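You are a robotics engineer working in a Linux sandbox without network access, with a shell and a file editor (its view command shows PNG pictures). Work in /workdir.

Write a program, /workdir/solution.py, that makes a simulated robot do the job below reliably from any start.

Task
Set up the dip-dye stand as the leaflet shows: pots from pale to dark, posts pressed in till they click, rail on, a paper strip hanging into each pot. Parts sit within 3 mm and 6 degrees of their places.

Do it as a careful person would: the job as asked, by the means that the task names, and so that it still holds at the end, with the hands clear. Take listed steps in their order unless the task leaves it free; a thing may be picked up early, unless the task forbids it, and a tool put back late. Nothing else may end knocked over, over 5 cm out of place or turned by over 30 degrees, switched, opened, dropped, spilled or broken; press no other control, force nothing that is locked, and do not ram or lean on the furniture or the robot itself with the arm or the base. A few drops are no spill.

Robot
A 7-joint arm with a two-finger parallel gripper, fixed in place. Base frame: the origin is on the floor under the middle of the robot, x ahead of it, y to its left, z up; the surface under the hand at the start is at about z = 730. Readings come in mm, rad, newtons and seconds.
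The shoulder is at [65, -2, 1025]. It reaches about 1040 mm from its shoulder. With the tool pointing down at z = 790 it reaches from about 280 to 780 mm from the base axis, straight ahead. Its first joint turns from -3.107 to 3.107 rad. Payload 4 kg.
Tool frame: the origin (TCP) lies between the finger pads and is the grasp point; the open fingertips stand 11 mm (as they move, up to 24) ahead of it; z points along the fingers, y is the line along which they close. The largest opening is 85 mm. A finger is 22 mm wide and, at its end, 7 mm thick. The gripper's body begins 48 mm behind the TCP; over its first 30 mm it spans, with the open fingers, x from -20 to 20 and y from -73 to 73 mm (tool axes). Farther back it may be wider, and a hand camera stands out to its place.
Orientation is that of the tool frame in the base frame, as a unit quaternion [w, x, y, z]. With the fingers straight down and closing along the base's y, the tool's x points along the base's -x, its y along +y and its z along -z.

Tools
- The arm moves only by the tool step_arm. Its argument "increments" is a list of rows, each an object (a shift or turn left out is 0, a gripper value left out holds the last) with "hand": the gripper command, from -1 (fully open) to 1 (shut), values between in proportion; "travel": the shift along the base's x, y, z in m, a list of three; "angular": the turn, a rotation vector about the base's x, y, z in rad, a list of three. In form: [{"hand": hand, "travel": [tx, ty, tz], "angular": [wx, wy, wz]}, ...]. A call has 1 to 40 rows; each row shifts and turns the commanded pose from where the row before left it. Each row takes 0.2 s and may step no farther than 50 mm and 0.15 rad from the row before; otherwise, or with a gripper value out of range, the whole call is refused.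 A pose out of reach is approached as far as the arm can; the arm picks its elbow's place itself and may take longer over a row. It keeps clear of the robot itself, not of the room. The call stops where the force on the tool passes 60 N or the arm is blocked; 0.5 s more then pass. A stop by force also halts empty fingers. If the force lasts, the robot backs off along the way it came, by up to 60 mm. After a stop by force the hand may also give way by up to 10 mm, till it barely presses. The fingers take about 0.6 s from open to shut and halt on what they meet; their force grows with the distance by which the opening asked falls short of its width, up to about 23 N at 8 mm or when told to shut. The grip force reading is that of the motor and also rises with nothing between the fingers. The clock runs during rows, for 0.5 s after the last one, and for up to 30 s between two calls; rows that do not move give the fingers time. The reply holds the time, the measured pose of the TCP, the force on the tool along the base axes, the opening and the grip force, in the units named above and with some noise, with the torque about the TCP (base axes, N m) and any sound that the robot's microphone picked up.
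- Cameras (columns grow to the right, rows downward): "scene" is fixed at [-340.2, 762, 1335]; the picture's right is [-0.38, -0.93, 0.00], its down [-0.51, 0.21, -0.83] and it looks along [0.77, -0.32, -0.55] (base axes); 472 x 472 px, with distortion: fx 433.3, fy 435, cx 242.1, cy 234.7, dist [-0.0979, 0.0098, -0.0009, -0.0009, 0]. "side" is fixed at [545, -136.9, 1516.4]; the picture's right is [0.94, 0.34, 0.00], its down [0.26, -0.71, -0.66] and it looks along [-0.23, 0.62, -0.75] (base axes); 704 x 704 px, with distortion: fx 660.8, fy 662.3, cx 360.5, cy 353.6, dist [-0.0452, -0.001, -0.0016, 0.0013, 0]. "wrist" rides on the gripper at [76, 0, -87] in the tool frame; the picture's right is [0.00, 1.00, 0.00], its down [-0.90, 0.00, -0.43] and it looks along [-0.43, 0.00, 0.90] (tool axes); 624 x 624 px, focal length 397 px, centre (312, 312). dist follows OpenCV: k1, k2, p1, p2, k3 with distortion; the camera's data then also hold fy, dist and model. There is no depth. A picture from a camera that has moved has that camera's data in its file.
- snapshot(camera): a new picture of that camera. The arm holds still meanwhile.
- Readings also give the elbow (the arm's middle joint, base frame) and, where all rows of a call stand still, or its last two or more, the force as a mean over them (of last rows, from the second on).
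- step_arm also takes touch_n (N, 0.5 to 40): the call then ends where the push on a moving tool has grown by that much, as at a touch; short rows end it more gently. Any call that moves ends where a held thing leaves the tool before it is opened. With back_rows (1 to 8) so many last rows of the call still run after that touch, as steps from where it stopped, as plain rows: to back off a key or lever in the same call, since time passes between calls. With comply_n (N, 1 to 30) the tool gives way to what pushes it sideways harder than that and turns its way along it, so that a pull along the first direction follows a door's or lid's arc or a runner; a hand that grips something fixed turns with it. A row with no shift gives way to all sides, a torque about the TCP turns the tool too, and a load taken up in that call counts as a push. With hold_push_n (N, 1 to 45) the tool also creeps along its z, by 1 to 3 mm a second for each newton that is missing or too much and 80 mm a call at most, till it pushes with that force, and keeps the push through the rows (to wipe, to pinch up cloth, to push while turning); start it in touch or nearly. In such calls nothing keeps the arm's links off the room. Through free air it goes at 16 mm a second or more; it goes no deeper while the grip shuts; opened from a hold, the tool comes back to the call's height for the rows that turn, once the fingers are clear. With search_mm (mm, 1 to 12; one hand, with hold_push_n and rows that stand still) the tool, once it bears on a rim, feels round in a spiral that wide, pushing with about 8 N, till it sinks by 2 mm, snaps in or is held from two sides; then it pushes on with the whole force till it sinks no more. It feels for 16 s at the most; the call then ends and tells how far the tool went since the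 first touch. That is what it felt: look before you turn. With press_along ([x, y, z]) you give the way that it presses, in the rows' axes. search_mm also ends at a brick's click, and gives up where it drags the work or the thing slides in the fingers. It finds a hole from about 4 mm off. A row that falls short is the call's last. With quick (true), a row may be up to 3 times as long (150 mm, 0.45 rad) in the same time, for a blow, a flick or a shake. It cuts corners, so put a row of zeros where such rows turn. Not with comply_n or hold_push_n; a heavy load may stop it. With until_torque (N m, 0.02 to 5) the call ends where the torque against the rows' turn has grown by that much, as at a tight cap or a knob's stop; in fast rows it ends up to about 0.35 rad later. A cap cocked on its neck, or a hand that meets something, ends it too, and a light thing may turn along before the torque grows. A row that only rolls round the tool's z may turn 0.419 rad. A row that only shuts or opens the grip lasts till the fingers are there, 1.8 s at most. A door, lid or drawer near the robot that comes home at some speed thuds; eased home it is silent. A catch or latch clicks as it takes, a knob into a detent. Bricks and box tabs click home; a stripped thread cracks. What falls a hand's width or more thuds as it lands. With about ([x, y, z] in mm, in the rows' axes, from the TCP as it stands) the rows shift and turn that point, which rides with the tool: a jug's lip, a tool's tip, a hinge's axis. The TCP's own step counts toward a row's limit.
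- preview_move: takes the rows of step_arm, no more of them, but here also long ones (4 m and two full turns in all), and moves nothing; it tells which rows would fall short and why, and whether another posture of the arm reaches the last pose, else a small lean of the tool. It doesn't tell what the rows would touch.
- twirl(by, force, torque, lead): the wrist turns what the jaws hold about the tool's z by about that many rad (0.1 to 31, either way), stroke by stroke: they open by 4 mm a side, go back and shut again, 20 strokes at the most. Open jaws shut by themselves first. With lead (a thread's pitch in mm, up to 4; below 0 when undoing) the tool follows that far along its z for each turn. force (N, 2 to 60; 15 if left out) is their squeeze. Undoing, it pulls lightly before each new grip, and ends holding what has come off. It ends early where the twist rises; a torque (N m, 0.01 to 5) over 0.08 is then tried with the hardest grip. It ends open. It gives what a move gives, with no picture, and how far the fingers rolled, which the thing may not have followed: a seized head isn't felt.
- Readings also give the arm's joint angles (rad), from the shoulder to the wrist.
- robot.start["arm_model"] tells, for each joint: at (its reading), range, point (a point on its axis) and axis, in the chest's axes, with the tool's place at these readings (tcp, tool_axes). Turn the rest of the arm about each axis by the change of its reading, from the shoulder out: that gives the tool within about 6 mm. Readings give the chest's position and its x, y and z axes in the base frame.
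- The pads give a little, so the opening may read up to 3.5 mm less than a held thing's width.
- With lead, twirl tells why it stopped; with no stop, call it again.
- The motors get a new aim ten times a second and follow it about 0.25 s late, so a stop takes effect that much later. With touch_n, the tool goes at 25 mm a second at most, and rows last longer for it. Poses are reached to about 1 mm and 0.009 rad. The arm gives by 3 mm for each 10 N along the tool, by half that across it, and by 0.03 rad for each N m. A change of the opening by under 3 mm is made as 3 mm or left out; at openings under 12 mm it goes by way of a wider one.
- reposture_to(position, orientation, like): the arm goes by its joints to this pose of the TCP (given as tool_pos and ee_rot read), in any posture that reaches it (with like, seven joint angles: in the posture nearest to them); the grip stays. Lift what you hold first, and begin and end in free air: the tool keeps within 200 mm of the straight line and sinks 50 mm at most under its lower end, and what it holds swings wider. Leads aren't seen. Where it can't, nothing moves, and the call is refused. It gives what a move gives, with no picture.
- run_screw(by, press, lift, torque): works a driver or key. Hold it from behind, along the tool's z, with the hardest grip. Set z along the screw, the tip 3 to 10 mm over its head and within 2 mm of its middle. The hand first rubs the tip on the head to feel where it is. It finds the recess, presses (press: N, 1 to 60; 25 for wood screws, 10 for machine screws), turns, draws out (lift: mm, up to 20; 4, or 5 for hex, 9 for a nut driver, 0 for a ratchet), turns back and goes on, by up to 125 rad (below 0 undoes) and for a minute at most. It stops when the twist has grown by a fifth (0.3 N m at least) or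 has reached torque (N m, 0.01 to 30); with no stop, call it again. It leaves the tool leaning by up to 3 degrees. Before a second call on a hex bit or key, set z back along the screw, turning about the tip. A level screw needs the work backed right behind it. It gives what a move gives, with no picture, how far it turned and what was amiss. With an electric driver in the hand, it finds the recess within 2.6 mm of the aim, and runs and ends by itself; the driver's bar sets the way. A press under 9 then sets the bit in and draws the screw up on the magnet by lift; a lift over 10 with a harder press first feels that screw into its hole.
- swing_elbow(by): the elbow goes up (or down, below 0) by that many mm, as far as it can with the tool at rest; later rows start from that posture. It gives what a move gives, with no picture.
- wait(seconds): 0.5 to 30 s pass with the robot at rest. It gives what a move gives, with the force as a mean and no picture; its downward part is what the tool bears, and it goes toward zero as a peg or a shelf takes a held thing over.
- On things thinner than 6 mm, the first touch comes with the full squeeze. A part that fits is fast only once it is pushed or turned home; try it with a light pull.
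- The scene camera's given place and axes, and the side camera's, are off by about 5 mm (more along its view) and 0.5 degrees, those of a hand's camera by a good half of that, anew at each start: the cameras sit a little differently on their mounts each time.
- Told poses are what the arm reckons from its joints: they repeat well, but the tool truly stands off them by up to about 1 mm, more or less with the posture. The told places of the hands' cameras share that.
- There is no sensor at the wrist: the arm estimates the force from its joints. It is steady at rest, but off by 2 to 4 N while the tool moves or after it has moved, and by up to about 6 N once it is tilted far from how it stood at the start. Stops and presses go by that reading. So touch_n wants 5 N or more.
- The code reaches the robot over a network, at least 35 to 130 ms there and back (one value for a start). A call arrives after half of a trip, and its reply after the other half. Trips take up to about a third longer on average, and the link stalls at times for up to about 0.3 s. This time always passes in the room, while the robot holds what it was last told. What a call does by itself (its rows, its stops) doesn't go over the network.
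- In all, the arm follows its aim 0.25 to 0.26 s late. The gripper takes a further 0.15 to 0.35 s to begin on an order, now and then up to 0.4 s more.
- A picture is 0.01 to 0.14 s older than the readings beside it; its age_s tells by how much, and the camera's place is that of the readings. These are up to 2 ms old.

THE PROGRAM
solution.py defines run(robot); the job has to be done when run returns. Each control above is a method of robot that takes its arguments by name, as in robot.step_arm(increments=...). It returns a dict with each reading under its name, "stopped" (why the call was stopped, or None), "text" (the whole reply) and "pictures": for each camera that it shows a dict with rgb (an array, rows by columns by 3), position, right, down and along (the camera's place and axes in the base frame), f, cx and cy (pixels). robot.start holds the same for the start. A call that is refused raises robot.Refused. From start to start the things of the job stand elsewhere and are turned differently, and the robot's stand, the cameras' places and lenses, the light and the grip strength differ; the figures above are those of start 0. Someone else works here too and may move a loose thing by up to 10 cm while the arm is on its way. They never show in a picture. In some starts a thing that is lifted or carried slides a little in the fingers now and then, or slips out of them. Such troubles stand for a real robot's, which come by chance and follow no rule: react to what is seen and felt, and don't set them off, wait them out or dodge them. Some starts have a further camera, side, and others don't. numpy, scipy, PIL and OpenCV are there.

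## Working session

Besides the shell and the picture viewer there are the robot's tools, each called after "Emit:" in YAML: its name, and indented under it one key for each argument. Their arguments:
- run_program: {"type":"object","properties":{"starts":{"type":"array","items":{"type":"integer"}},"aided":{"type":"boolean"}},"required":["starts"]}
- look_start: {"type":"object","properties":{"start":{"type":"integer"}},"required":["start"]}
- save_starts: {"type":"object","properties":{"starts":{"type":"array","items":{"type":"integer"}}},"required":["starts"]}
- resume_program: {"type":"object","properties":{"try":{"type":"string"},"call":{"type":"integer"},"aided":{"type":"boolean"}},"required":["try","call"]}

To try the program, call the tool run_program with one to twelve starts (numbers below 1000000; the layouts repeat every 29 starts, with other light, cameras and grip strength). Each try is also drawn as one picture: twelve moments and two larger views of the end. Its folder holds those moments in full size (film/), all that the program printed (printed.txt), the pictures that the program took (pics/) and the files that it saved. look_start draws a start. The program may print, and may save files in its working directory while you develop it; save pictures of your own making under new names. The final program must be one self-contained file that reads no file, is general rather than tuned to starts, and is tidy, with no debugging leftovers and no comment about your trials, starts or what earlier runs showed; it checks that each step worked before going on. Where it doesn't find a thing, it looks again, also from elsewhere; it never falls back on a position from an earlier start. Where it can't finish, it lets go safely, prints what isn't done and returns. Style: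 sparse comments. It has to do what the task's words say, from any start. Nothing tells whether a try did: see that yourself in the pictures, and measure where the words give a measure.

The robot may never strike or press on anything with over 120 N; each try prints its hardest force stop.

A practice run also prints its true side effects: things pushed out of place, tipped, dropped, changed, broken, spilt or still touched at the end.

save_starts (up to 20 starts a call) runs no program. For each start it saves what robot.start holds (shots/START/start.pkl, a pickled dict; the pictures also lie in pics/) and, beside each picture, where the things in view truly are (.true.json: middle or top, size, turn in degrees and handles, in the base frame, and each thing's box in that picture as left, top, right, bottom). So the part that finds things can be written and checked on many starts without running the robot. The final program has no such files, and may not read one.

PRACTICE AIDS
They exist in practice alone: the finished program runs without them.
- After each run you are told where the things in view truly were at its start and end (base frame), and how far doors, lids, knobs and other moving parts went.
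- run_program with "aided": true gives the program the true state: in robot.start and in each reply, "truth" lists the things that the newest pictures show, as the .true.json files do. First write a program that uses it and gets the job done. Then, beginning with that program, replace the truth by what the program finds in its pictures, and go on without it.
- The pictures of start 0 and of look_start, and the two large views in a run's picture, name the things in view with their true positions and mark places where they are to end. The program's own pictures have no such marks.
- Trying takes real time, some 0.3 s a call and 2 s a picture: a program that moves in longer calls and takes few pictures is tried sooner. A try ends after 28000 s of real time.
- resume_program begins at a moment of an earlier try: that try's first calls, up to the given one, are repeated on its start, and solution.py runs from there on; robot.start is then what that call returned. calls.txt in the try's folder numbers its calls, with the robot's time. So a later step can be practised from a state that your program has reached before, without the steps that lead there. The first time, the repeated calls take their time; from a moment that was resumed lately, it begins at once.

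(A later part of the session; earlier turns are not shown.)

```bash
cd /workdir && cat src/e_parts.py
```

```text
# ---- The parts

def facing(pose):
    """The same pose or its half turn, whichever the wrist reaches better."""
    return pose.turned(np.pi * round(wrap(azimuth(pose.p) + 0.5 - pose.yaw) / np.pi))


class Thing:
    """What is looked for and grasped.

    Its edges prove it if that share of them agrees. At its skin points it has its tone: hue in degrees,
    saturation and brightness. A wide search looks for its outline at these yaws and slopes.
    """
    spare, keyed = 0.0, False
    middle, yaws, slopes, freedom = 0.0, (0.0,), (0.0,), spread(3, 6, 3, 4)

    def colour(self, picture, pose):
        return picture.colour(pose(self.skin))

    def mismatch(self, rgb):
        (red, green, blue), (hue, saturation, brightness) = rgb, self.tone
        off_hue = wrap(np.arctan2(np.sqrt(3) * (green - blue), 2 * red - green - blue) - np.radians(hue))
        own = np.ptp(rgb) / max(rgb)
        return ((off_hue * min(saturation, own) / 0.07) ** 2 + ((own - saturation) / 0.12) ** 2
                + (np.log(max(rgb) / brightness) / 0.25) ** 2)

    def resembles(self, picture, pose):
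        return True

    def credit(self, pictures, pose):
        """How well these pictures bear out a pose that was fitted to them."""
        colours = [self.colour(picture, pose) for picture in pictures if self.resembles(picture, pose)]
        mismatches = [self.mismatch(rgb) for rgb in colours if rgb is not None]
        return pose.support - 0.02 * np.median(mismatches or 100) - 0.4 * max(0.65 - pose.seen, 0)


class Lying(Thing):
    """A way in which a part can lie, with its axis rise over the ground.

    It can be gripped at grips along it; one that lies on edge is put down turned by roll.
    """
    hover, draw, spare, proof, keyed = 60.0, 40.0, 6.0, 0.55, True
    middle, yaws, slopes = 45.0, np.radians(np.arange(0, 360, 5)), np.radians(np.arange(-66, 67, 6))
    heights, freedom = (25, 80, 135), np.r_[4, 4, 6, np.radians([0.1, 8, 4])]

    def __init__(self, edges, outline, tone, rise, width, squeeze, grips, roll=0.0):
        self.edges, self.outline, self.tone = edges, outline, tone
        self.skin = block(range(28, 80, 3), (0,), (10 if roll else 0,))
        self.rise, self.width, self.squeeze, self.grips, self.roll = rise, width, squeeze, grips, roll
        self.opening = width + 8

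    def tool_for(self, pose, along, heading, lean):
        R = pose.R @ attitude(heading, lean)
        tip = pose([along, 0, max(2 + 11 * abs(np.sin(lean)) - self.rise, -11)])
        return Pose(tip - fingertip(self.width) * R[:, 2], R)

    def low_grasp(self, pose):
        """The grasp from behind its head, with which it can be turned upright."""
        return self.tool_for(pose, 12, 0, np.radians(65))

    def awkward(self, pose):
        """Whether it has to be moved first, whatever the room round it."""
        return self.roll or pose.R[2, 0] > 0.05 or abs(wrap(pose.yaw - azimuth(pose.p))) > 1

    def spots(self, tray, job):
        """Where to put it on the tray: with its head towards the robot, and room for the hand."""
        spots = [tray @ Pose.level(x, 0, TRAY_FLOOR + self.rise, yaw) @ Pose([-50, 0, 0])
                 for x in (-20, 20) for yaw in self.yaws]
        return [min(spots, key=lambda spot: job.trouble_with(self.low_grasp(spot), self.opening, 25)
                    + 30 * abs(wrap(spot.yaw - azimuth(spot.p))))]


class LyingPot(Lying):
    middle, slopes, heights = 27.0, np.radians(np.arange(-36, 37, 6)), (47, 24)

    def __init__(self, tone):
        outline = lying_pot_edges([self.middle, 0, 300])
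        super().__init__(lying_pot_edges, outline, tone, rise=22.5, width=45, squeeze=0, grips=(14,))
        self.skin, self.opening = FOOT_FIRST(near_arc([45, 0, 0], 22.8, -5, 72)[:, :3]), 59

    def awkward(self, pose):
        return True

    def spots(self, tray, job):
        """Where to stand it on the tray: as far as may be from the other pots."""
        spots = [tray.nudged([x, y, TRAY_FLOOR + POT_HEIGHT, 0, 0, 0]) for x in (-55, 0, 55) for y in (-70, 0, 70)]
        rooms = [min([75, *map(spot.apart, job.loose[Pot])]) for spot in spots]
        return [spot.turned(yaw) @ FOOT_FIRST.inverse()
                for spot, room in zip(spots, rooms) if room > max(rooms) - 5 for yaw in self.yaws[::4]]


class Part(Thing):
    """A part's x axis is the heading of the hand that holds it.

    pad is the point of the tool that goes to its point grip; feet are the points that enter its place,
    by entry; it is carried with them at level, and looked at gap over its place and back from it.
    It is first looked for round home, in the base's frame, or as stored in the holder's.
    If it strays, it may stand with its origin at one of the heights, or lie in one of the ways.
    """
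    pad, grip = np.array([0, 0, 5.0]), np.array([0, 0, -12.0])
    lean, pace, gap, back, squeeze, leeway, unmoved = 15, 40, 14.0, 0.0, 0.0, 4.0, 0.87
    home, stored, heights, ways = (310, 0), (), (), ()

    def __init__(self, name, x, z, yaw):
        self.name, self.place = name, Pose.level(x, 0, z, yaw)

    def tool_for(self, pose):
        """The grasp with the least lean that the arm can also lift from."""
        turns = [pose.R @ attitude(0, lean) for lean in np.radians(np.arange(self.lean, 41 if self.lean else 1, 2))]
        tools = [Pose(pose(self.grip) - R @ self.pad, R) for R in turns]
        return min(tools, key=lambda tool: effort(tool, max(self.hover, self.draw)))

    @classmethod
    def obstacle(cls, pose):
        half, radius, top = cls.footprint
        return pose.lifted(top), half, radius

    def turned_for_grasp(self, pose, obstacles):
        """A round part may be taken from the side where the hand has room."""
        if self.keyed:
            return facing(pose)
        hand, ahead = hand_points(self.opening), pose.turned(azimuth(pose.p) - pose.yaw)

        def cost(swing):
            tool = self.tool_for(ahead.turned(swing))
            return 3 * abs(swing) - 2 * min(clearance(tool(hand), obstacles), 10) + effort(tool, self.hover)
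        return ahead.turned(min(np.radians(np.arange(-90, 91, 10)), key=cost))

    def choose(self, found, pending):
        return found[0] if found else None

    def spot(self, picture, centre, holder):
        """Such parts where they are kept."""
        fits = [picture.fit(self.edges, holder @ Pose.level(*at, np.pi / 2), spread(1.5, 0.3, 0.3, 2), (4, 2.5, 2))
                for at in (self.stored if holder else ())]
        log('   in holder', [round(f.support, 2) for f in fits])  #DBG
        return [pose for pose in fits if pose.support > 0.55]


class Pot(Part):
    width, opening, hover, draw, pace = 45.0, 63.0, 60.0, 20.0, 30
    feet, entry, slack, level = np.array([[0, 0, -POT_HEIGHT]]), SEAT_DEPTH, 0.7, TABLE + 104
    edges = outline = POT_EDGES
    held_edges, solids, proof, footprint = staticmethod(held_pot_edges), [POT_SOLID], 0.6, ((0, 0), 23, 0)
    home, heights, skin = (-320, 45), (68,), circle(0, 0, 0, 20, 40)[:, :3]
    TONES = [(62, 0.1, 220), (52, 0.82, 205), (29, 0.82, 215), (2, 0.7, 165), (6, 0.36, 82)]

    def __init__(self, name, index):
        super().__init__(name, SEATS[index], POT_HEIGHT - SEAT_DEPTH, 0)
        self.tone = self.TONES[index]
        self.ways = [LyingPot(self.tone)]

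    def resembles(self, picture, pose):
        rgb = self.colour(picture, pose)
        return rgb is not None and self.mismatch(rgb) < min(pot.mismatch(rgb) for pot in POTS) + 10

    def spot(self, picture, centre, holder):
        found = []
        for score, guess in picture.search(POT_EDGES, [*centre[:2], TABLE + 60], 260, count=10):
            pose = picture.fit(POT_EDGES, guess, spread(3, 3, 0.1, 0.1))
            pose.colour = self.colour(picture, pose)
            if score > 0.3: log('   pot', round(score, 2), fmt(pose), pose.colour)  #DBG
            if score > 0.45 and pose.support > self.proof and pose.colour is not None:
                found.append(pose)
        return found

    def choose(self, found, pending):
        pots = [part for part in pending if isinstance(part, Pot)]
        costs = np.array([[pot.mismatch(pose.colour) for pose in found] for pot in pots]).reshape(len(pots), -1)
        log('   costs', costs.round(0).tolist())  #DBG
        pairs = zip(*linear_sum_assignment(costs))
        return next((found[j] for i, j in pairs if pots[i] is self and costs[i, j] < 40), None)


class Post(Part):
    width, opening, hover, draw, back = 18.0, 34.0, 75.0, 25.0, 16.0
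    feet, entry, slack, level = np.array([[0, 0, -POST_BODY - PEG]]), PEG, 0.45, TABLE + 138
    edges = held_edges = staticmethod(post_edges)
    solids, proof, unmoved, footprint = [POST_SOLID], 0.5, 0.75, ((0, 0), 9, PIN)
    stored = [(-48, y, 109) for y in (-35, 35)]
    outline, heights = np.vstack([circle(0, 0, 0, 9, 28), circle(0, 0, PIN, 2.2, 8)]), (111,)
    tone, skin = (18, 0.2, 95), circle(0, 0, 0, 6.5, 16)[:, :3]
    ways = [Lying(lying_post_edges, ended(lying_post_edges([43, 0, 1000]), 9, 0, POST_BODY), tone,
                  rise=9, width=18, squeeze=0, grips=(12, 43, 74))]


class Rail(Part):
    width, opening, hover, draw, pace = 28.0, 45.0, 60.0, 15.0, 30
    pad, grip, lean = np.array([0, 0, 20.5]), np.array([0, 0, -6.0]), 0
    feet, entry, slack, level = np.array([[x, 0, -RAIL_HEIGHT] for x in (-POST_X, POST_X)]), PIN, 0.9, TABLE + 158
    edges = held_edges = outline = RAIL_EDGES
    solids, proof, unmoved, footprint = [RAIL_SOLID], 0.5, 0.55, ((176, 14), 0, 0)
    home, keyed, tone, skin = (15, 110), True, (16, 0.2, 105), block(range(-150, 151, 10), (-9, 9), (0,))
    heights, yaws, slopes = (25, 75), np.radians(np.arange(0, 180, 1.5)), np.radians(np.arange(-30, 31, 1.5))

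    def spot(self, picture, centre, holder):
        guesses = picture.search(RAIL_EDGES, [*centre[:2], TABLE + RAIL_HEIGHT], 200, self.yaws, count=3)
        fits = [picture.fit(RAIL_EDGES, guess, spread(3, 0.5, 0.05, 1)) for _, guess in guesses]
        log('   rails', [(round(g[0], 2), fmt(f)) for g, f in zip(guesses, fits)])  #DBG
        return [pose for pose in fits if pose.support > 0.75 and pose.seen > 0.7][:1]


class Strip(Part):
    width, opening, squeeze, hover, draw = 27.5, 40.0, 21.5, 55.0, 96.0
    pad, grip = np.array([-3, 0, 19.0]), np.array([0, 0, -10.0])
    feet, entry, slack, level = np.array([[0, 0, -STRIP_LENGTH]]), STRIP_LENGTH - CLIP_HEIGHT, 0.6, TABLE + 152
    edges, held_edges = staticmethod(clip_edges), staticmethod(held_strip_edges)
    solids, proof, gap, footprint = [CLIP_SOLID, BLADE_SOLID], 0.45, 28.0, ((6, 14), 0, 0)
    stored, keyed, leeway, unmoved = [(45, 42 * k, 120) for k in range(-2, 3)], True, 10.0, 0.7
    outline, heights, yaws = CLIP_EDGES, (125,), np.radians(np.arange(0, 180, 6))
    tone, skin = (33, 0.38, 195), block((-3, 0, 3), range(-10, 11, 4), (0,))
    ways = [Lying(FLAT_STRIP_EDGES, ended(FLAT_STRIP_EDGES, 10, 0, STRIP_LENGTH), (50, 0.03, 235),
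                  rise=6, width=27.5, squeeze=21.5, grips=(10,)),
            Lying(EDGEWISE_STRIP_EDGES, ended(EDGEWISE_STRIP_EDGES, 1.5, 0, STRIP_LENGTH), (50, 0.03, 200),
                  rise=13, width=12, squeeze=7, grips=(10,), roll=np.radians(35))]


POTS = [Pot(f'the {name} pot', i) for i, name in enumerate(('cream', 'yellow', 'orange', 'red', 'brown'))]
POSTS = [Post('the left post', -POST_X, POST_BODY, np.pi / 2), Post('the right post', POST_X, POST_BODY, np.pi / 2)]
RAIL = Rail('the rail', 0, POST_BODY + RAIL_HEIGHT, 0)
STRIPS = [Strip(f'strip {i + 1}', x, POST_BODY + RAIL_HEIGHT + CLIP_HEIGHT, np.pi / 2) for i, x in enumerate(SEATS)]
PARTS = [*POTS, *POSTS, RAIL, *STRIPS]
```

```bash
cd /workdir && cat src/f_job.py; cat build.sh
```

```text
# ---- The job

SAFE = TABLE + 180
LOOKOUTS = [(0, 60)] + [(s * x, y) for x, y in ((300, 20), (160, -110), (180, 170), (360, -150), (480, 0))
                        for s in (-1, 1)]


class Job:
    def __init__(self, robot):
        self.robot, self.arm = robot, Arm(robot)
        self.mount, self.calibrated = np.zeros(6), False
        self.base = self.holder = None
        self.placed, self.loose, self.lost, self.tried = set(), {}, {}, []
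        self.held = self.hold = self.source = None

    def snap(self):
        reply = self.robot.snapshot(camera='wrist')
        keep(inspect.stack()[1].function, reply, tool=(self.arm.tool.p, self.arm.tool.R), width=self.arm.width, mount=self.mount, base=self.base and (self.base.p, self.base.R), hold=self.hold and (self.hold.p, self.hold.R))  #DBG
        return Picture(reply['pictures']['wrist'], self.mount)

    def fingers(self):
        return [self.arm.tool(solid) for solid in finger_solids(self.arm.width)]

    def solids(self, over=TABLE):
        """The bodies of the placed parts that reach over this height."""
        bodies = [(self.base @ part.place)(solid) for part in self.placed for solid in part.solids]
        return [body for body in bodies if body[:, 2].max() > over]

    def others(self):
        """The kinds and poses of the parts that are placed or waiting."""
        return ([(type(part), self.base @ part.place) for part in self.placed]
                + [(kind, pose) for kind, poses in self.loose.items() for pose in poses])

    def obstacles(self):
        blocks = [(self.base, BASE_BLOCKS)]
        if self.holder:
            blocks.append((self.holder, HOLDER_BLOCKS + [STORED_STRIPS_BLOCK] * (Strip not in self.loose)))
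        return ([(frame @ Pose(top), half, 0) for frame, own in blocks for top, half in own]
                + [kind.obstacle(pose) for kind, pose in self.others()])

    def look_at(self, point, heading, distance):
        turns = [attitude(heading, lean) for lean in np.radians([*range(22, 51, 4), *range(18, -11, -4)])]
        tools = [Pose(point - R @ (distance * CAMERA_AXIS + CAMERA_AT), R) for R in turns]
        self.arm.straighten()
        self.arm.travel(min(tools, key=effort), SAFE, opening=85)
        return self.snap().without(self.fingers())

    def survey(self, centre):
        """A picture from above, aimed short so that the fingers hide little round centre."""
        return self.look_at(centre - turn(azimuth(centre) * UP) @ [55, 0, 0], azimuth(centre), 380)

    def guesses_at_base(self):
        """Where the base may be: by the fixed cameras, then by looking round with the hand's."""
        start, yaws = self.robot.start['tool_pos'], np.radians(np.arange(0, 360, 3))
        if self.base is not None:
            yield self.base.p
        for camera in ('scene', 'side'):
            if camera in self.robot.start['pictures']:
                picture = Picture(self.robot.snapshot(camera=camera)['pictures'][camera])
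                for _, pose in picture.search(BASE_EDGES, [*start[:2], BASE_TOP], 600, yaws, 4.0):
                    log(' fixed', camera, _, fmt(pose))  #DBG
                    yield pose.p
        for swing in (0, -0.6, 0.6, -1.2, 1.2):
            yield turn((azimuth(start) + swing) * UP) @ [560, 0, BASE_TOP]

    def find_base(self):
        """Finds the base and, from four views of it, how the hand's camera sits."""
        for centre in self.guesses_at_base():
            pictures = [self.look_at(centre, azimuth(centre), 400)]
            found = pictures[0].search(BASE_EDGES, centre, 220, np.radians(np.arange(0, 360, 2)), 3.0)
            log(' base search', [(s, fmt(p)) for s, p in found])  #DBG
            if not found or found[0][0] < 0.3:
                continue
            self.base = found[0][1]
            heading = facing(self.base.turned(np.pi / 2)).yaw
            for swing, distance in ((-1.2, 260), (0, 230), (1.2, 260)):
                pictures.append(self.look_at(self.base.p, heading + swing, distance))
            mount, base, support = calibrate([picture.without(self.solids()) for picture in pictures], self.base)
            log(' calibrated', mount[:3], np.degrees(mount[3:]), fmt(base), support, true_of(base, 'base'))  #DBG
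            if support > 0.7:
                self.mount, self.base, self.calibrated = mount, base, True
                return
        raise Missing('the base was not found')

    def site(self, picture, part):
        """Where the picture shows this part's place to be."""
        prior = Pose.level(*self.base.p[:2], BASE_TOP, self.base.yaw)
        base = picture.without(self.solids()).fit(BASE_EDGES, prior, spread(1.5, 0.5, 0.02, 0.3))
        log('   base', fmt(base), true_of(base, 'base'))  #DBG
        if base.support < 0.65:
            self.calibrated = False
            raise Trouble('the base is not where it was')
        self.base = base
        if isinstance(part, Strip):
            picture = picture.without(self.solids(RAIL_TOP + 10))
            rail = picture.fit(RAIL_EDGES, base @ RAIL.place, spread(1, 0.5, 0.05, 0.3), (4, 2.5, 2))
            log('   rail', fmt(rail), true_of(rail, 'slotted'))  #DBG
            if rail.support < 0.45:
                raise Trouble('the rail is not where it was')
            base = rail @ RAIL.place.inverse()
        return base @ part.place

    def is_new(self, part, pose):
        return all(pose.apart(other) > 12 for kind, other in self.others() if kind is type(part))

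    def failures(self, part, pose):
        """How often such a part could not be picked up there."""
        return sum(kind is type(part) and pose.apart(other) < 6 for kind, other in self.tried)

    def take_stock(self, part, centre):
        """Notes the parts of this kind that wait near centre, and gives the picture."""
        picture = self.survey(centre)
        if part.stored:
            self.holder = picture.locate(HOLDER_EDGES, centre, 220) or self.holder
        self.loose[type(part)] = []
        self.loose[type(part)] = [pose for pose in part.spot(picture, centre, self.holder) if self.is_new(part, pose)]
        return picture

    def hunt(self, part, centre):
        """This part where it has strayed to near centre, standing or lying, as seen from three sides; or None."""
        ground = Pose.level(*centre[:2], TABLE + 20, azimuth(centre))
        pictures = [self.look_at(ground([x, y, 0]), ground.yaw, 330) for x, y in ((0, -100), (-130, 0), (0, 100))]
        best, top = None, 0
        for way, height in [(way, height) for way in [*part.ways, part] for height in way.heights]:
            views = Views([picture.without(self.solids(TABLE + height + 4)) for picture in pictures])
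            for pose in views.strays(way, [*centre[:2], TABLE + height]):
                pose.way = way
                credit = way.credit(views.pictures, pose) - 0.1 * self.failures(part, pose)
                rank = (credit - 0.58) * (1 if way is part else 2)
                free = way is part or clearance(pose(way.skin), [(self.base, BASE_BLOCKS[0][1], 0)]) > 0
                if credit > 0.5: log('   stray', height, [part, *part.ways].index(way), fmt(pose), round(credit, 2), free, true_of(pose, part))  #DBG
                if rank > top and free and self.is_new(part, pose):
                    best, top = pose, rank
            if top > 0.44:
                break
        return best

    def waiting(self, part):
        loose = self.loose.get(type(part), [])
        loose.sort(key=lambda pose: (self.failures(part, pose), np.linalg.norm(pose.p - SHOULDER)))
        pose = part.choose([pose for pose in loose if self.failures(part, pose) < 2], self.pending())
        if pose:
            loose.remove(pose)
        return pose

    def searches(self, part):
        """What one way after the other of looking for this part turns up."""
        if part in self.lost:
            yield self.hunt(part, self.lost[part].p)
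        yield self.waiting(part)
        for lookout in [part.home, *LOOKOUTS]:
            self.take_stock(part, self.base([*lookout, 20]))
            yield self.waiting(part)
            if part.stored and self.holder:
                for slot in self.holder(part.stored):
                    self.take_stock(part, slot)
                    yield self.waiting(part)
                break
        for lookout in LOOKOUTS:
            yield self.hunt(part, self.base([*lookout, 20]))
        raise Missing('it was not found')

    def recognise(self, thing, pose):
        picture = self.snap().without(self.fingers() + self.solids(pose.p[2]))
        seen = picture.fit(thing.edges, pose, spread(3, 3, 0.3, 3 if thing.keyed else 0.1), (10, 6, 4, 2.5, 2))
        log('   recognise', fmt(seen), (seen.p - pose.p).round(1), true_of(seen, CURRENT[0]))  #DBG
        if seen.support < thing.proof or seen.seen < 0.25 or not thing.resembles(picture, seen):
            self.loose.pop(type(thing), None)
            raise Trouble('it is not where it was')
        return seen.settled()

    def grasp(self, thing, pose, tool_for):
        """Takes hold of a part that stands, or lies, about at pose, and lifts it."""
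        arm = self.arm
        arm.straighten()
        arm.travel(tool_for(pose).lifted(thing.hover), SAFE, opening=thing.opening)
        for _ in range(3):
            before, pose = pose, self.recognise(thing, pose)
            if pose.apart(before) < 1.5:
                break
        arm.approach(tool_for(pose), 7, thing.spare)
        pose = self.recognise(thing, pose)
        if np.linalg.norm(tool_for(pose).p - arm.tool.p) > 1.2:
            arm.approach(tool_for(pose), 3, thing.spare)
        arm.fingers(thing.squeeze)
        self.held, self.source, self.hold = thing, pose, arm.tool.inverse() @ pose
        self.hold.p[1] = 0
        self.feel_hold()
        arm.go(arm.aim.lifted(thing.draw), step=20)

    def room(self, tool, opening):
        return clearance(tool(hand_points(opening)), self.obstacles())

    def trouble_with(self, tool, opening, room):
        """What speaks against bringing the hand to this pose: strain, and less than this room round it."""
        return effort(tool, 120) + 4 * max(room - self.room(tool, opening), 0)

    def lay_out(self, way, pose):
        """Moves a lying part to the tray, where it can be taken by its head, and tells where."""
        arm, centre = self.arm, self.base([*Pot.home, 20])
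        tray = self.take_stock(POTS[0], centre).locate(TRAY_EDGES, centre, 200)
        if tray is None:
            raise Trouble('the tray was not found')

        @functools.cache
        def cost(grip, at):
            tool = way.tool_for(at, *grip)
            return self.trouble_with(tool, way.opening, 10) + 6 * (1 + tool.R[2, 2])

        grips = itertools.product(way.grips, (0, np.pi), np.radians(np.arange(-60, 61, 10)))
        grip, spot = min(itertools.product(grips, way.spots(tray, self)),
                         key=lambda move: cost(move[0], pose) + cost(*move))
        log('   lay_out', fmt(spot), np.round(grip, 2), 'costs', cost(grip, pose), cost(grip, spot))  #DBG
        if min(self.room(way.tool_for(at, *grip), way.opening) for at in (pose, spot)) < -3:
            raise Trouble('the hand cannot get at it')
        self.grasp(way, pose, lambda seen: way.tool_for(seen, *grip))
        goal = spot.nudged([0, 0, 0, way.roll, 0, 0]) @ self.hold.inverse()
        arm.travel(goal.lifted(20), SAFE + 15, step=40)
        arm.sink(28, 6, 28)
        arm.fingers(way.opening)
        arm.go(arm.aim.shifted(-30 * arm.aim.R[:, 2]), step=12)
        self.let_go()
        return spot @ Pose([50, 0, 0])

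    def fetch(self, part):
        """Takes the part by its head; a lying one is first moved if the hand has no room there."""
        for _ in range(4):
            pose = next(filter(None, self.searches(part)))
            way = pose.way or part
            self.tried.append((type(part), pose))
            if way is part:
                return self.grasp(part, part.turned_for_grasp(pose.settled(), self.obstacles()), part.tool_for)
            if way.awkward(pose) or self.trouble_with(way.low_grasp(pose), way.opening, 6) > 0:
                self.lost[part] = self.lay_out(way, pose)
                continue
            self.grasp(way, pose, way.low_grasp)
            self.held, self.source, self.hold = part, self.source @ FOOT_FIRST, self.hold @ FOOT_FIRST
            return None
        raise Trouble('it could not be picked up')

    def holding(self):
        return self.held is not None and abs(self.arm.width - self.held.width) < 4

    def feel_hold(self):
        if not self.holding():
            raise Trouble('it is not in the fingers')

    def see_hold(self, picture, part):
        """Measures how the part sits in the fingers, where it may have slid or turned."""
        self.feel_hold()
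        freedom = np.r_[2, 0.5, 2, np.radians([0.5, 2, 0.3])]
        expected = self.arm.tool @ self.hold
        seen = first = picture.fit(part.held_edges, expected, freedom)
        log('   held', fmt(seen), (expected.inverse() @ seen).p, np.degrees(turn_of(expected.R.T @ seen.R)), true_of(seen, part))  #DBG

        def worth(fit):
            off = expected.inverse() @ fit
            across, _, down = off(part.grip) - part.grip
            return (fit.support * min(fit.seen / max(first.seen, 0.01), 1)
                    - 0.065 * min(np.hypot(down / 2, off.tilt / 0.035), 3) - 0.01 * across ** 2)

        if seen.support < part.unmoved:
            slides = [expected @ Pose(part.grip + [0, 0, z], turn([0, pitch, 0])) @ Pose(-part.grip)
                      for z in range(-30, 13, 3) for pitch in np.radians(range(-12, 13, 2))]
            fits = [picture.fit(part.held_edges, slide, freedom, (5, 3, 2)) for slide in slides]
            seen = max([first, *fits], key=worth)
            log('   slid', fmt(seen), (expected.inverse() @ seen).p, np.degrees(turn_of(expected.R.T @ seen.R)))  #DBG
        if seen.support < 0.4:
            raise Trouble('it cannot be made out in the fingers')
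        self.hold = self.arm.tool.inverse() @ seen
        return picture.without(self.fingers() + [seen(solid) for solid in part.solids])

    def deliver(self, part):
        arm, gap = self.arm, part.gap

        def lookout(place):
            return place @ Pose([-part.back, 0, part.entry + gap]) @ self.hold.inverse()

        place = self.base @ part.place
        spare = part.level - place(part.feet[0])[2] - part.entry - gap
        usual = facing(place).yaw - place.yaw
        spin = min((usual, usual + np.pi), key=lambda spin: max(effort(lookout(place.turned(spin)), spare), 10))
        over = lookout(place.turned(spin)).lifted(spare)
        arm.travel(over, over.p[2], step=part.pace)
        for _ in range(9):
            place = self.site(self.see_hold(self.snap(), part), part).turned(spin)
            over = lookout(place)
            log('   miss', round(self.miss(over, part.feet), 2), 'above', round(arm.tool.p[2] - over.p[2], 1))  #DBG
            if self.miss(over, part.feet) > 4 or arm.tool.p[2] > over.p[2] + 10:
                arm.go(over.lifted(max(arm.tool.p[2] - over.p[2], 0)), over, step=7, touch_n=8)
            elif self.seat(part, place @ self.hold.inverse()):
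                return
            else:
                gap = part.gap if gap < part.gap else 0.6 * part.gap
                over = lookout(place)
                arm.go(arm.aim.lifted(over.p[2] - arm.tool.p[2]), over, step=15)
        raise Trouble('it would not go into its place')

    def miss(self, goal, points):
        """How far these points of the held part are to the side of where they would be with the tool at goal."""
        points = self.hold(points)
        return np.linalg.norm((goal(points) - self.arm.tool(points))[:, :2], axis=1).max()

    def align(self, goal, points, heights, slack):
        for height in heights:
            self.arm.steer(goal.lifted(height), self.hold(points.mean(0)))
            log('   steer', round(self.miss(goal, points), 2))  #DBG
            if self.miss(goal, points) < slack:
                break

    def seat(self, part, goal):
        """Lowers the part into its place and tells whether it went all the way."""
        arm = self.arm

        def short():
            return arm.tool.p[2] - goal.p[2]

        arm.go(goal.lifted(part.entry + 7), step=15)
        self.align(goal, part.feet, part.entry + np.array([4, 3, 2.5, 2]), part.slack)
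        arm.sink(short() + 6, 7, 10 if part.entry > 20 else 30)
        if part.leeway < short() < part.entry + 3 and not isinstance(part, Strip):
            log('   caught', round(short(), 1), 'miss', round(self.miss(goal, part.feet), 2))  #DBG
            arm.grope()
        self.feel_hold()
        log('   short', round(short(), 1), 'miss', round(self.miss(goal, part.feet), 2))  #DBG
        if short() > part.leeway:
            return False
        if isinstance(part, Strip):
            self.align(goal, part.grip[None], [short() + 1.5] * 3, 0.5)
        return True

    def press_home(self, part):
        """Presses a post that has not clicked yet with the shut fingertips on its pin."""
        arm = self.arm
        for force in (30, 40):
            if 'snap' in arm.heard:
                return
            place = facing(self.site(self.look(part), part))
            R = attitude(place.yaw, 0)
            over = Pose(place([0, 0, PIN + 8]) - R @ [0, 3, fingertip(0)], R)
            arm.travel(over.lifted(25), SAFE, opening=0)
            arm.go(over)
            arm.sink(35, force, 35)
            self.let_go()
        if 'snap' not in arm.heard:
            raise Trouble('it did not click')

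    def let_go(self):
        """Opens the fingers on what they hold and lifts the hand clear."""
        arm, rise = self.arm, 0
        if self.held is not None:
            arm.fingers(self.held.opening)
            rise = self.held.hover * (arm.aim.p[2] < SAFE)
            self.held = self.hold = None
        arm.go(within_reach(arm.aim.lifted(max(rise, SAFE - arm.aim.p[2]))), step=35)

    def sits(self, picture, part):
        place = self.site(picture.without([(self.base @ part.place)(solid) for solid in part.solids]), part)
        seen = picture.fit(part.edges, place, spread(2, 1, 0.5, 3 if part.keyed else 0.1))
        off = place.inverse() @ seen
        log('   sits', fmt(seen), off.p, np.degrees([off.yaw, off.tilt]), true_of(seen, part))  #DBG
        near = np.linalg.norm(off.p) < 3 and max(abs(off.yaw), off.tilt) < np.radians(5.5)
        return near and seen.support > part.proof * 0.9

    def look(self, part):
        place = facing(self.base @ part.place)
        return self.look_at(place.p, place.yaw, 330 if part is RAIL else 220)

    def install(self, part):
        lost = self.lost.get(part)
        if not (lost and lost.apart(self.base @ part.place) < 120 and self.sits(self.look(part), part)):
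            self.fetch(part)
            self.tried.pop()
            self.arm.heard = ''
            self.deliver(part)
            if isinstance(part, Post) and 'snap' not in self.arm.heard:
                self.arm.sink(18, 25, 18)
            self.let_go()
            self.lost[part] = self.base @ part.place
            if not self.sits(self.snap().without(self.fingers()), part):
                raise Trouble('it does not sit in its place')
        if isinstance(part, Post):
            self.press_home(part)
        self.placed.add(part)

    def review(self, stage):
        """Strikes those parts of a finished stage off the placed ones that no longer sit."""
        picture = self.look_at(self.base(stage[len(stage) // 2].place.p), facing(self.base.turned(np.pi / 2)).yaw, 260)
        self.placed -= {part for part in stage if not self.sits(picture, part)}

    def recover(self, part):
        """Puts back what is still held, or notes where it was lost."""
        arm = self.arm
        if self.holding():
            goal = self.source @ self.hold.inverse()
            level = max(part.level + np.linalg.norm(self.hold(part.feet.mean(0))), SAFE)
            try:
                arm.travel(goal.lifted(self.held.draw), level, step=part.pace)
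                arm.sink(self.held.draw + 5, 8)
            except Trouble:
                if self.holding():
                    return
        if self.held is not None:
            self.lost[part] = arm.tool
        self.let_go()

    def do(self, part):
        """Installs the part, trying anew after each trouble."""
        trouble = None
        for _ in range(7):
            log('PART', part.name, _); CURRENT[0] = part  #DBG
            try:
                if trouble:
                    self.recover(part)
                if self.held is not None:
                    continue
                if not self.calibrated:
                    self.find_base()
                self.install(part)
                if part in (POTS[-1], STRIPS[-1]):
                    self.review(POTS if part in POTS else STRIPS)
                return
            except Missing:
                raise
            except (Trouble, self.robot.Refused) as new:
                log('TROUBLE', new)  #DBG
                print('TROUBLE', part.name, new)  #DBG
                trouble = new
        raise Trouble(trouble)

    def pending(self):
        return [part for part in PARTS if part not in self.placed]


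def run(robot):
    job = Job(robot)
    job.placed = set(PARTS[:SKIP])  #DBG
    try:
        for _ in range(2 * len(PARTS)):
            if job.pending():
                job.do(job.pending()[0])
    except Trouble as trouble:
        print('Stopped:', trouble)
        with contextlib.suppress(Trouble, robot.Refused):
            job.recover(job.pending()[0] if job.pending() else STRIPS[-1])
    undone = ', '.join(part.name for part in job.pending())
    print(f'Not done: {undone}' if undone else 'The stand is set up.')
#!/bin/bash
cd /workdir/src
if [ "$1" = final ]; then cat [a-f]_*.py | grep -v '#DBG$' > ../solution.py
elif [ "$1" = drops ]; then cat a_head.py dbg.py [b-g]_*.py > ../solution.py
else cat a_head.py dbg.py [b-f]_*.py > ../solution.py; fi
cd /tmp && python -c "import ast;ast.parse(open('/workdir/solution.py').read())" && wc -l /workdir/solution.py
```

```bash
cd /workdir && cat ed.py && cat lp2.py && cat src/h_dbg.py src/g_dbg.py src/dbg.py && cat vt.py && ls runs | tail -20
```

```text
def edit(path,*pairs):
    path='/workdir/src/'+path
    f=open(path).read()
    for a,b in pairs:
        if isinstance(a,tuple): i=f.index(a[0]); a=f[i:f.index(a[1],i)] if a[1] else f[i:]
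        assert a in f,a
        f=f.replace(a,b)
    open(path,'w').write(f)
from lp import *
def one(c):
    run,i,n,x,y=c; pics=[get(run,n+k) for k in range(3)]; part=POTS[i]
    t=[t for p in pics for t in truth(p.o,part.name[4:].replace(' pot',' dye'))][-1]
    j=Job.__new__(Job); j.base=Pose(*pics[0].o['base']); j.holder=None; j.placed=set(); j.loose={}; j.tried=[]
    it=iter(pics); j.look_at=lambda *a: next(it)
    t0=time.time(); b=j.hunt(part,np.array([x,y,800.])); t0=time.time()-t0; w=part.ways[0]
    e=b and np.linalg.norm(b([28,0,0] if b.way is w else [0,0,-28])-t['centre'])
    return '%s/%d %s %.0fs'%(run[-2:],i,b and ('' if b.way is w else 'STAND')+'%.0fmm %.2f'%(e,b.way.credit(pics,b)),t0)
if __name__=='__main__':
    with Pool(2) as P: print(' | '.join(P.map(one,cases)))


RNG = np.random.default_rng()
DROPS = {int(RNG.integers(0, 2)), int(RNG.integers(2, 5))}
_deliver = Job.deliver
def deliver(self, part):
    k = PARTS.index(part)
    if k not in DROPS: return _deliver(self, part)
    DROPS.discard(k)
    arm = self.arm
    xy = [(SEATS[k] + RNG.uniform(0, 60), RNG.uniform(-25, 25)), (RNG.uniform(-170, 100), -90), (SEATS[k] + 30, 72)][RNG.choice([0, 0, 1, 1, 2])]
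    at = self.base([*xy, 0])
    ground = BASE_TOP if abs(xy[1]) < 80 else TABLE
    for _ in range(300):
        head = azimuth(at) + RNG.uniform(-1.5, 1.5)
        goal = Pose([at[0], at[1], ground + 60], attitude(head, np.radians(RNG.choice([-35, 68]))))
        if effort(goal, 100) == 0 and self.room(goal, 75) > 5: break
    arm.travel(Pose(goal.lifted(120).p, attitude(head, 0.3)), SAFE + 30, step=30)
    arm.go(goal.lifted(100), goal, step=20)
    arm.fingers(75)
    arm.go(goal.lifted(100), step=30)
    log('DROPPED', part.name, np.round(xy), np.degrees(head - azimuth(at)))
    arm.width = 0
    raise Trouble('dropped')
Job.deliver = deliver
_pending = Job.pending
Job.pending = lambda self: [p for p in _pending(self) if p in POTS]


RNG = np.random.default_rng()
DROPS = {int(RNG.integers(5, 7)), int(RNG.integers(8, 13))}
_deliver = Job.deliver
def deliver(self, part):
    k = PARTS.index(part)
    if k in DROPS:
        DROPS.discard(k)
        arm = self.arm
        def cut(poses, opening=None, **o):
            del arm.send
            n = int(RNG.uniform() ** 1.5 * (len(poses) - 1))
            if n: arm.send(poses[:n])
            arm.send(poses[n:n + 3], part.opening + 5)
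            arm.fingers(part.opening + 5)
            log('DROPPED', part.name, n, len(poses), self.base.inverse()(arm.tool.p).round())
            arm.width = 0
            raise Trouble('dropped')
        arm.send = cut
    return _deliver(self, part)
Job.deliver = deliver

import pickle, time, inspect
LOG = open('log.txt', 'w')
np.set_printoptions(suppress=True, linewidth=200, precision=2)
def log(*a): print(*a, file=LOG, flush=True)
KNOWN = ('clock', 'tool_pos', 'ee_rot', 'ft_force', 'wrist_torque', 'width', 'finger_force', 'joint angles', 'elbow', 'chest', 'joints allow')
def extra(reply):
    return ' | '.join(l for l in reply['text'].split('\n') if not l.startswith(KNOWN + ('mean force',))).replace('the force on the tool changed by as much as was asked', 'TOUCH').replace("; the commanded pose now lies on the row's line, as far along as the tool got", '')
COUNT = [0]
TRUTH = [[]]
SEEN = {}
def keep(name, reply, **more):
    COUNT[0] += 1
    r = {k: v for k, v in reply.items() if k != 'pictures'}
    r['pictures'] = {k: {a: (cv2.imencode('.png', b, [cv2.IMWRITE_PNG_COMPRESSION, 1])[1] if a == 'rgb' else b) for a, b in v.items()} for k, v in reply['pictures'].items()}
    r.update(more)
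    pickle.dump(r, open('s%03d_%s.pkl' % (COUNT[0], name), 'wb'))
    TRUTH[0] = [t for t in reply.get('truth', []) if 'yaw' in t]
    log('  PIC', COUNT[0], name)
    for t in TRUTH[0]:
        old = SEEN.setdefault(t['name'], [])
        if not any(np.linalg.norm(np.subtract(t['centre'], c)) < 4 for c in old):
            if len(old) >= {'paper strip': 5, 'rail post': 2}.get(t['name'], 1): log('   NEWPLACE', t['name'], t['centre'], t['yaw'], t['tilt'], 'was', old[-1])
            old.append(t['centre'])
def fmt(P): return '%s yaw %.2f tilt %.2f seen %.2f sup %.2f' % (P.p.round(1), np.degrees(P.yaw), np.degrees(P.tilt), getattr(P, 'seen', 0), getattr(P, 'support', 0))
def true_of(P, what):
    if not isinstance(what, str): what = {'Pot': 'pot', 'Post': 'post', 'Rail': 'slotted', 'Strip': 'paper'}[type(what).__name__]
    ts = [t for t in TRUTH[0] if what in t['name']]
    if not ts: return ''
    t = min(ts, key=lambda t: np.hypot(*(P.p[:2] - t['centre'][:2])))
    return 'TRUE %s %s yaw %s tilt %s' % (t['name'].split()[0], t['centre'], t['yaw'], t['tilt'])
SKIP = 0
CURRENT = [None]
import sys,glob,time,os
from dev import load,shot,sheet,json
for f in sorted(glob.glob('/workdir/src/[acde]_*.py')): exec(open(f).read())
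def log(*a): print(*a)
np.set_printoptions(suppress=True,linewidth=200,precision=2)
def tool_of(o):
    if 'tool' in o: return Pose(*o['tool']),o['width']
    if 'ee_rot' in o:
        w,x,y,z=o['ee_rot']; return Pose(o['tool_pos'],Rotation.from_quat([x,y,z,w]).as_matrix()),o['width']
    d=o['pictures']['wrist']; a=np.arcsin(.43)
    cam=Picture(d).told
    return cam@Pose(CAMERA_AT,np.array([[0,-np.cos(a),-np.sin(a)],[1,0,0],[0,-np.sin(a),np.cos(a)]])).inverse(),85
def wrist(o,mount=(0,)*6):
    T,w=tool_of(o); p=Picture(o['pictures']['wrist'],mount,[T(s) for s in finger_solids(w)]); p.tool=T; return p
def get(run,n,mount=(0,)*6):
    o=shot(glob.glob(f'/workdir/runs/{run}*/s{n:03d}_*.pkl')[0]); p=wrist(o,o.get('mount',mount) if not np.any(mount) else mount); p.o=o; return p
def truth(o,name): return [t for t in o['truth'] if name in t['name'] and 'yaw' in t]
def draw(pic,items,crop=None,k=1,reach=2):
    im=np.clip(pic.rgb[:,:,::-1]*(0.6+0.4*pic.clear[...,None]),0,255).astype(np.uint8)
    x0=y0=0
    if crop is not None:
        c=pic.project(crop[0]); x0,y0=[int(np.clip(v-crop[1]/2,0,im.shape[0]-crop[1])) for v in c]; im=im[y0:y0+crop[1],x0:x0+crop[1]]
    im=cv2.resize(im,None,fx=k,fy=k,interpolation=cv2.INTER_CUBIC)
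    for shape,pose in items:
        e=shape(pose.inverse()(pic.camera.p)) if callable(shape) else shape
        P,m,_=pic.measure(e,pose,reach)
        for q,r in zip(pic.project(P) if len(P) else [],m):
            cv2.circle(im,tuple((((q-[x0,y0]+.5)*k-.5)*16).astype(int)),16,(0,255,0) if abs(r)<.9 else (0,0,255),-1,cv2.LINE_AA,4)
    return im
def fmt(P): return '%s yaw %.2f tilt %.2f seen %.2f sup %.2f'%(P.p.round(1),np.degrees(P.yaw),np.degrees(P.tilt),getattr(P,'seen',0),getattr(P,'support',0))
def state(p):
    o=p.o; B=Pose(*o['base']) if o.get('base') else None; H=p.tool@Pose(*o['hold']) if o.get('hold') else None
    return B,H
def raw(run,n):
    o=shot(glob.glob(f'/workdir/runs/{run}*/s{n:03d}_*.pkl')[0]); p=Picture(o['pictures']['wrist'],o['mount']); p.tool=Pose(*o['tool']); p.o=o; return p
def crop(p,pt,sz,k):
    c=p.project(pt); x0,y0=[int(np.clip(v-sz/2,0,624-sz)) for v in c]
    return cv2.resize(p.o['pictures']['wrist']['rgb'][y0:y0+sz,x0:x0+sz,::-1],None,fx=k,fy=k,interpolation=cv2.INTER_CUBIC)
028_start143
028_start144
028_start145
028_start146
028_start147
029_start87
029_start88
029_start89
029_start90
030_start91
030_start92
030_start93
030_start94
030_start95
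031_start87
031_start89
031_start96
031_start97
031_start98
031_start99
```

```bash
cd /workdir && grep -n "send\|TROUBLE\|PART\|reposture" runs/031_start97/printed.txt | head -60 | cut -c1-260
```

```text
1:TROUBLE the cream pot the arm was stopped on its way
2:TROUBLE the cream pot it is not where it was
3:TROUBLE the red pot dropped
4:TROUBLE the red pot the arm was stopped on its way
5:TROUBLE the red pot the hand cannot get at it
6:TROUBLE the red pot the hand cannot get at it
7:TROUBLE the red pot it is not where it was
8:TROUBLE the red pot it is not where it was
9:TROUBLE the red pot the arm was stopped on its way
```

```bash
cd /workdir && grep -n "send\|TROUBLE\|PART\|reposture\|swing\|calibrated" runs/031_start97/log.txt | head -30 | cut -c1-330; cat lp.py | head -30; grep -n "DROPPED\|stray\|PIC\|NEWPL" runs/031_start96/log.txt | sed -n 1,40p | cut -c1-200
```

```text
1:PART the cream pot 0
3:  send 20 {} 85 to [ 203.3  487.7 1046.4] err [-0.5 -0.2  0.2] [0.01 0.03 0.07] F [-0.3, -0.6, 0.7] w 85.1 q [ 1.5  0.3  0.2  1.6 -0.1  1.   0.1] t 6.6 
6:  send 16 {} 85 to [188.8 465.3 906.4] err [-0.6  0.1 -0.5] [ 0.15 -0.07 -0.09] F [0.0, -2.6, 2.2] w 85.1 q [ 1.7  0.6  0.3  1.6  0.3  1.  -1.8] t 11.8 
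8:  send 13 {} 85 to [197.  440.5 876.5] err [-1.3 -0.   0.3] [ 0.05 -0.34  0.27] F [0.9, -1.2, 0.6] w 85.1 q [ 1.4  0.4 -0.   2.1  0.5  0.3 -0.8] t 15.3 
10:  send 13 {} 85 to [223.  442.2 906.4] err [-0.1  0.   0.3] [ 0.14  0.19 -0.12] F [-1.4, 1.1, -0.2] w 85.1 q [ 0.3  0.7 -1.   1.8  0.3  0.7  0.8] t 18.8 
12: calibrated [ 0.22 -1.06 -0.85] [0.17 0.3  0.01] [214.3 462.4 756. ] yaw -34.01 tilt 0.00 seen 0.00 sup 0.00 0.8553299492385786 TRUE dip [215.0, 462.0, 743.0] yaw -34.0 tilt 0
14:  swing [0.2 0.  0.3] [ 0.7  0.5 -0.4  1.8 -0.2  0.7  1.3]
15:  send 10 {} 85 to [ -17.   609.4 1046.2] err [-1.   0.   0.1] [-0.04  0.15  0.09] F [0.0, -0.9, -0.9] w 85.1 q [ 1.6  0.5 -0.1  1.3  0.1  1.  -0. ] t 24.0 
26:  send 8 {} 63.0 to [ 91.9 716.5 842.6] err [ 0.3 -0.1  0.2] [ 0.03 -0.11  0.25] F [-1.1, -1.3, -1.8] w 63.2 q [ 1.5  1.  -0.1  1.   0.1  0.9 -0. ] t 27.1 
29:  send 12 {'touch_n': 8} None to [ 90.7 717.3 782.5] err [ 0.3  0.1 -0.3] [ 0.03 -0.11  0.25] F [-1.6, -1.1, 0.0] w 63.2 q [ 1.5  1.  -0.1  1.   0.1  0.8 -0. ] t 30.6 
33:  send 2 {} None to [ 90.7 717.3 802.5] err [0.2 0.6 0.3] [ 0.11 -0.03  0.26] F [-0.1, -1.1, -3.8] w 43.6 q [ 1.5  1.  -0.1  1.   0.1  0.8 -0. ] t 33.9 
34:  send 25 {} None to [128.7 495.3 936. ] err [-3.  21.7  3.7] [-0.09 -0.03  6.62] F [-0.6, -2.4, -0.1] w 43.6 q [ 1.7  0.5  0.1  1.6  0.3  0.9 -1.3] t 39.9 stops so far: 1 | stopped in row 24: the arm was blocked (arm near the robot's body); the commanded pose is now the measured one
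35:TROUBLE the arm was stopped on its way
36:PART the cream pot 1
37:  send 22 {} None to [ 90.7 717.5 802.6] err [-0.6  0.2  0.1] [ 0.25 -0.07 -0.09] F [-0.8, -0.6, -1.3] w 43.6 q [ 1.4  1.  -0.3  1.   0.3  0.8 -0.2] t 45.0 stops so far: 1
38:  send 11 {'touch_n': 8} None to [ 90.7 717.5 777.6] err [-0.1  0.5  8.8] [ 0.09 -0.07 -0.09] F [-0.1, -1.6, 0.2] w 43.6 q [ 1.4  1.1 -0.2  1.   0.3  0.8 -0.2] t 47.8 stops so far: 1 | stopped in row 11: TOUCH
40:  send 5 {} None to [ 90.6 718.  910. ] err [-0.1 -1.1 -0.7] [-0.17 -0.01  0.08] F [-1.5, 0.2, -1.2] w 62.8 q [ 1.4  0.9 -0.3  0.9  0.3  1.1 -0.1] t 50.8 stops so far: 1
41:  send 5 {} None to [  89.9  701.2 1075. ] err [ 0.1 -0.9 -0.8] [-0.01 -0.01  0.08] F [-0.4, -0.2, -1.8] w 62.8 q [ 1.5  0.9 -0.3  0.5  0.2  1.5 -0.1] t 52.4 stops so far: 1
42:  reposture [  77.9  428.9 1074.7] [ 1.5  0.3 -0.1  1.4  0.   1.4 -0. ]
43:  send 9 {} 85 to [189.7 695.8 970.3] err [0.6 1.4 0.7] [-0.31  0.27  0.26] F [-0.3, -0.2, 0.0] w 85.1 q [ 1.3  0.8 -0.   1.  -0.   1.   0.2] t 58.0 stops so far: 1
45:  send 5 {} 85 to [ 84.3 570.2 970.3] err [0.1 0.3 1. ] [-0.14 -0.04  0.12] F [-0.2, -0.6, -0.6] w 85.1 q [ 1.5  0.4 -0.   1.6  0.   0.7 -0. ] t 60.1 stops so far: 1
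47:  send 5 {} 85 to [-10.1 704.3 970.3] err [ 0.2  1.1 -0.2] [-0.4  -0.1   0.03] F [-0.4, -2.2, -0.9] w 85.1 q [ 1.7  0.8  0.   1.   0.   1.  -0.2] t 62.0 stops so far: 1
52:  send 6 {} 63.0 to [ 90.9 716.8 842.7] err [ 0.4  0.9 -0.1] [-0.27  0.2   0.09] F [-0.2, -0.8, -0.5] w 63.2 q [ 1.5  1.  -0.1  1.   0.   0.9  0.2] t 82.1 stops so far: 1
56:TROUBLE it is not where it was
57:PART the cream pot 2
58:  send 3 {} None to [ 90.9 716.8 910. ] err [ 0.3  0.8 -0.3] [-0.27  0.2   0.09] F [1.1, -0.2, -0.2] w 63.2 q [ 1.5  0.9 -0.1  0.9  0.   1.1  0.2] t 83.6 stops so far: 1
59:  send 4 {} 85 to [189.7 695.8 970.3] err [0.4 1.1 0.5] [-0.22  0.07 -0.02] F [-0.2, -1.4, -1.5] w 85.1 q [ 1.3  0.8 -0.   1.  -0.   1.   0.2] t 85.1 stops so far: 1
61:  send 5 {} 85 to [ 84.3 570.2 970.3] err [0.8 0.3 1.1] [-0.07 -0.09 -0.05] F [0.8, 0.2, -0.7] w 85.1 q [ 1.5  0.4 -0.   1.6  0.   0.7 -0. ] t 87.0 stops so far: 1
63:  send 5 {} 85 to [-10.1 704.3 970.3] err [0.1 1.8 0.6] [-0.14 -0.01 -0.04] F [0.7, -0.8, -0.1] w 85.1 q [ 1.7  0.8 -0.   1.   0.1  1.  -0.2] t 88.9 stops so far: 1
68:  send 6 {} 63.0 to [ 82.2 687.3 842.4] err [0.5 0.7 0.1] [-0.12  0.18 -0.09] F [-0.2, 0.2, -1.9] w 63.2 q [ 1.5  0.9 -0.   1.2  0.   0.8 -0. ] t 110.4 stops so far: 1
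import glob,sys,time,pickle
from multiprocessing import Pool
from vt import *
exec(open('/workdir/src/b_arm.py').read()); exec(open('/workdir/src/f_job.py').read())
def log(*a): pass
def true_of(*a): return ''
cases=[]
for f in sorted(glob.glob('runs/029_*/log.txt')+glob.glob('runs/030_*/log.txt')):
    for l in open(f):
        if l.startswith('VIEWS'):
            _,i,n,x,y=l.split(); cases.append((f.split('/')[1],int(i),int(n),float(x),float(y)))
def one(c):
    run,i,n,x,y=c; pics=[get(run,n+k) for k in range(3)]; part=POTS[i]
    ts=[t for p in pics for t in truth(p.o,part.name[4:].replace(' pot',' dye'))]
    j=Job.__new__(Job); j.base=Pose(*pics[0].o['base']); j.holder=None; j.placed=set(); j.loose={}; j.tried=[]
    it=iter(pics); j.look_at=lambda *a: next(it)
    t0=time.time(); b=j.hunt(part,np.array([x,y,800.])); t0=time.time()-t0
    if not ts: return f'{c[:3]} not in view; {b and fmt(b)}',None
    t=ts[-1]; w=part.ways[0]; V=Views(pics)
    T=max([V.fit(w.edges,Pose.level(*t['centre'],a)@Pose([-28,0,0]),w.freedom) for a in np.radians(range(0,360,15))],key=lambda f:f.support)
    e=b and np.linalg.norm(b([28,0,0] if b.way is w else [0,0,-28])-t['centre'])
    s='%s %d tilt %.0f moved %.0f off %.0f | true sup %.2f seen %.2f cred %.2f err %.1f | %s %.1fs'%(run[-2:],i,t['tilt'],np.linalg.norm(np.subtract(ts[0]['centre'],t['centre'])),np.hypot(t['centre'][0]-x,t['centre'][1]-y),T.support,T.seen,w.credit(pics,T),np.linalg.norm(T([28,0,0])-t['centre']),b and ('lying' if b.way is w else 'STAND')+' err %.1f sup %.2f'%(e,b.support),t0)
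    return s,draw(pics[1],[(w.edges,T)],(np.array(t['centre']),110),2)
if __name__=='__main__':
    with Pool(4) as P: R=P.map(one,cases)
    for s,_ in R: print(s)
    ims=[i for _,i in R if i is not None]
    while len(ims)%8: ims.append(ims[0]*0)
    cv2.imwrite('pics/v1.png',np.vstack([np.hstack(ims[i:i+8]) for i in range(0,len(ims),8)]))
5:  PIC 1 look_at
8:  PIC 2 look_at
10:  PIC 3 look_at
12:  PIC 4 look_at
17:  PIC 5 look_at
29:  PIC 6 look_at
42:  PIC 7 recognise
44:  PIC 8 recognise
47:  PIC 9 recognise
52:  PIC 10 deliver
53:   NEWPLACE cream dye pot [280.0, 490.0, 862.0] 20.0 0 was [231.0, 646.0, 762.0]
59:  PIC 11 deliver
60:   NEWPLACE cream dye pot [280.0, 491.0, 798.0] 20.0 0 was [280.0, 490.0, 862.0]
72:  PIC 12 install
73:   NEWPLACE cream dye pot [279.0, 491.0, 774.0] 21.0 0 was [280.0, 491.0, 798.0]
79:  PIC 13 look_at
92:  PIC 14 recognise
95:  PIC 15 recognise
103:DROPPED the yellow pot [ 4. -7.] 34.448883917896744
115:  PIC 16 look_at
116:   NEWPLACE yellow dye pot [363.0, 407.0, 775.0] -19.0 72 was [69.0, 609.0, 762.0]
120:  PIC 17 look_at
122:  PIC 18 look_at
124:  PIC 19 look_at
127:  PIC 20 look_at
138:  PIC 21 look_at
151:  PIC 22 look_at
163:  PIC 23 look_at
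175:  PIC 24 look_at
186:  PIC 25 look_at
199:  PIC 26 look_at
212:  PIC 27 look_at
219:  PIC 28 look_at
232:  PIC 29 look_at
244:  PIC 30 look_at
257:  PIC 31 look_at
267:  PIC 32 look_at
269:  PIC 33 look_at
271:  PIC 34 look_at
273:  PIC 35 look_at
```

```bash
cd /workdir && ls runs/031_start97 | head -20; ls runs/031_start97/film; grep -n "send" runs/031_start97/log.txt | awk -F'F \\[' '{split($2,a,"]"); split(a[1],f,","); m=sqrt(f[1]^2+f[2]^2+f[3]^2); if (m>9) print}' | cut -c1-330; grep -c . runs/031_start97/log.txt; grep -h "blocked" runs/*/log.txt | wc -l; grep -l "blocked" runs/*/log.txt | tr '\n' ' '
```

```text
calls.txt
film
film.png
log.txt
pics
printed.txt
s001_look_at.pkl
s002_look_at.pkl
s003_look_at.pkl
s004_look_at.pkl
s005_look_at.pkl
s006_recognise.pkl
s007_recognise.pkl
s008_look_at.pkl
s009_look_at.pkl
s010_look_at.pkl
s011_recognise.pkl
s012_look_at.pkl
s013_look_at.pkl
s014_look_at.pkl
00_0s.png
01_19s.png
02_45s.png
03_89s.png
04_132s.png
05_171s.png
06_204s.png
07_268s.png
08_389s.png
09_503s.png
10_649s.png
11_843s.png
712
7
runs/022_start51/log.txt runs/022_start60/log.txt runs/023_start106/log.txt runs/031_start97/log.txt 
```

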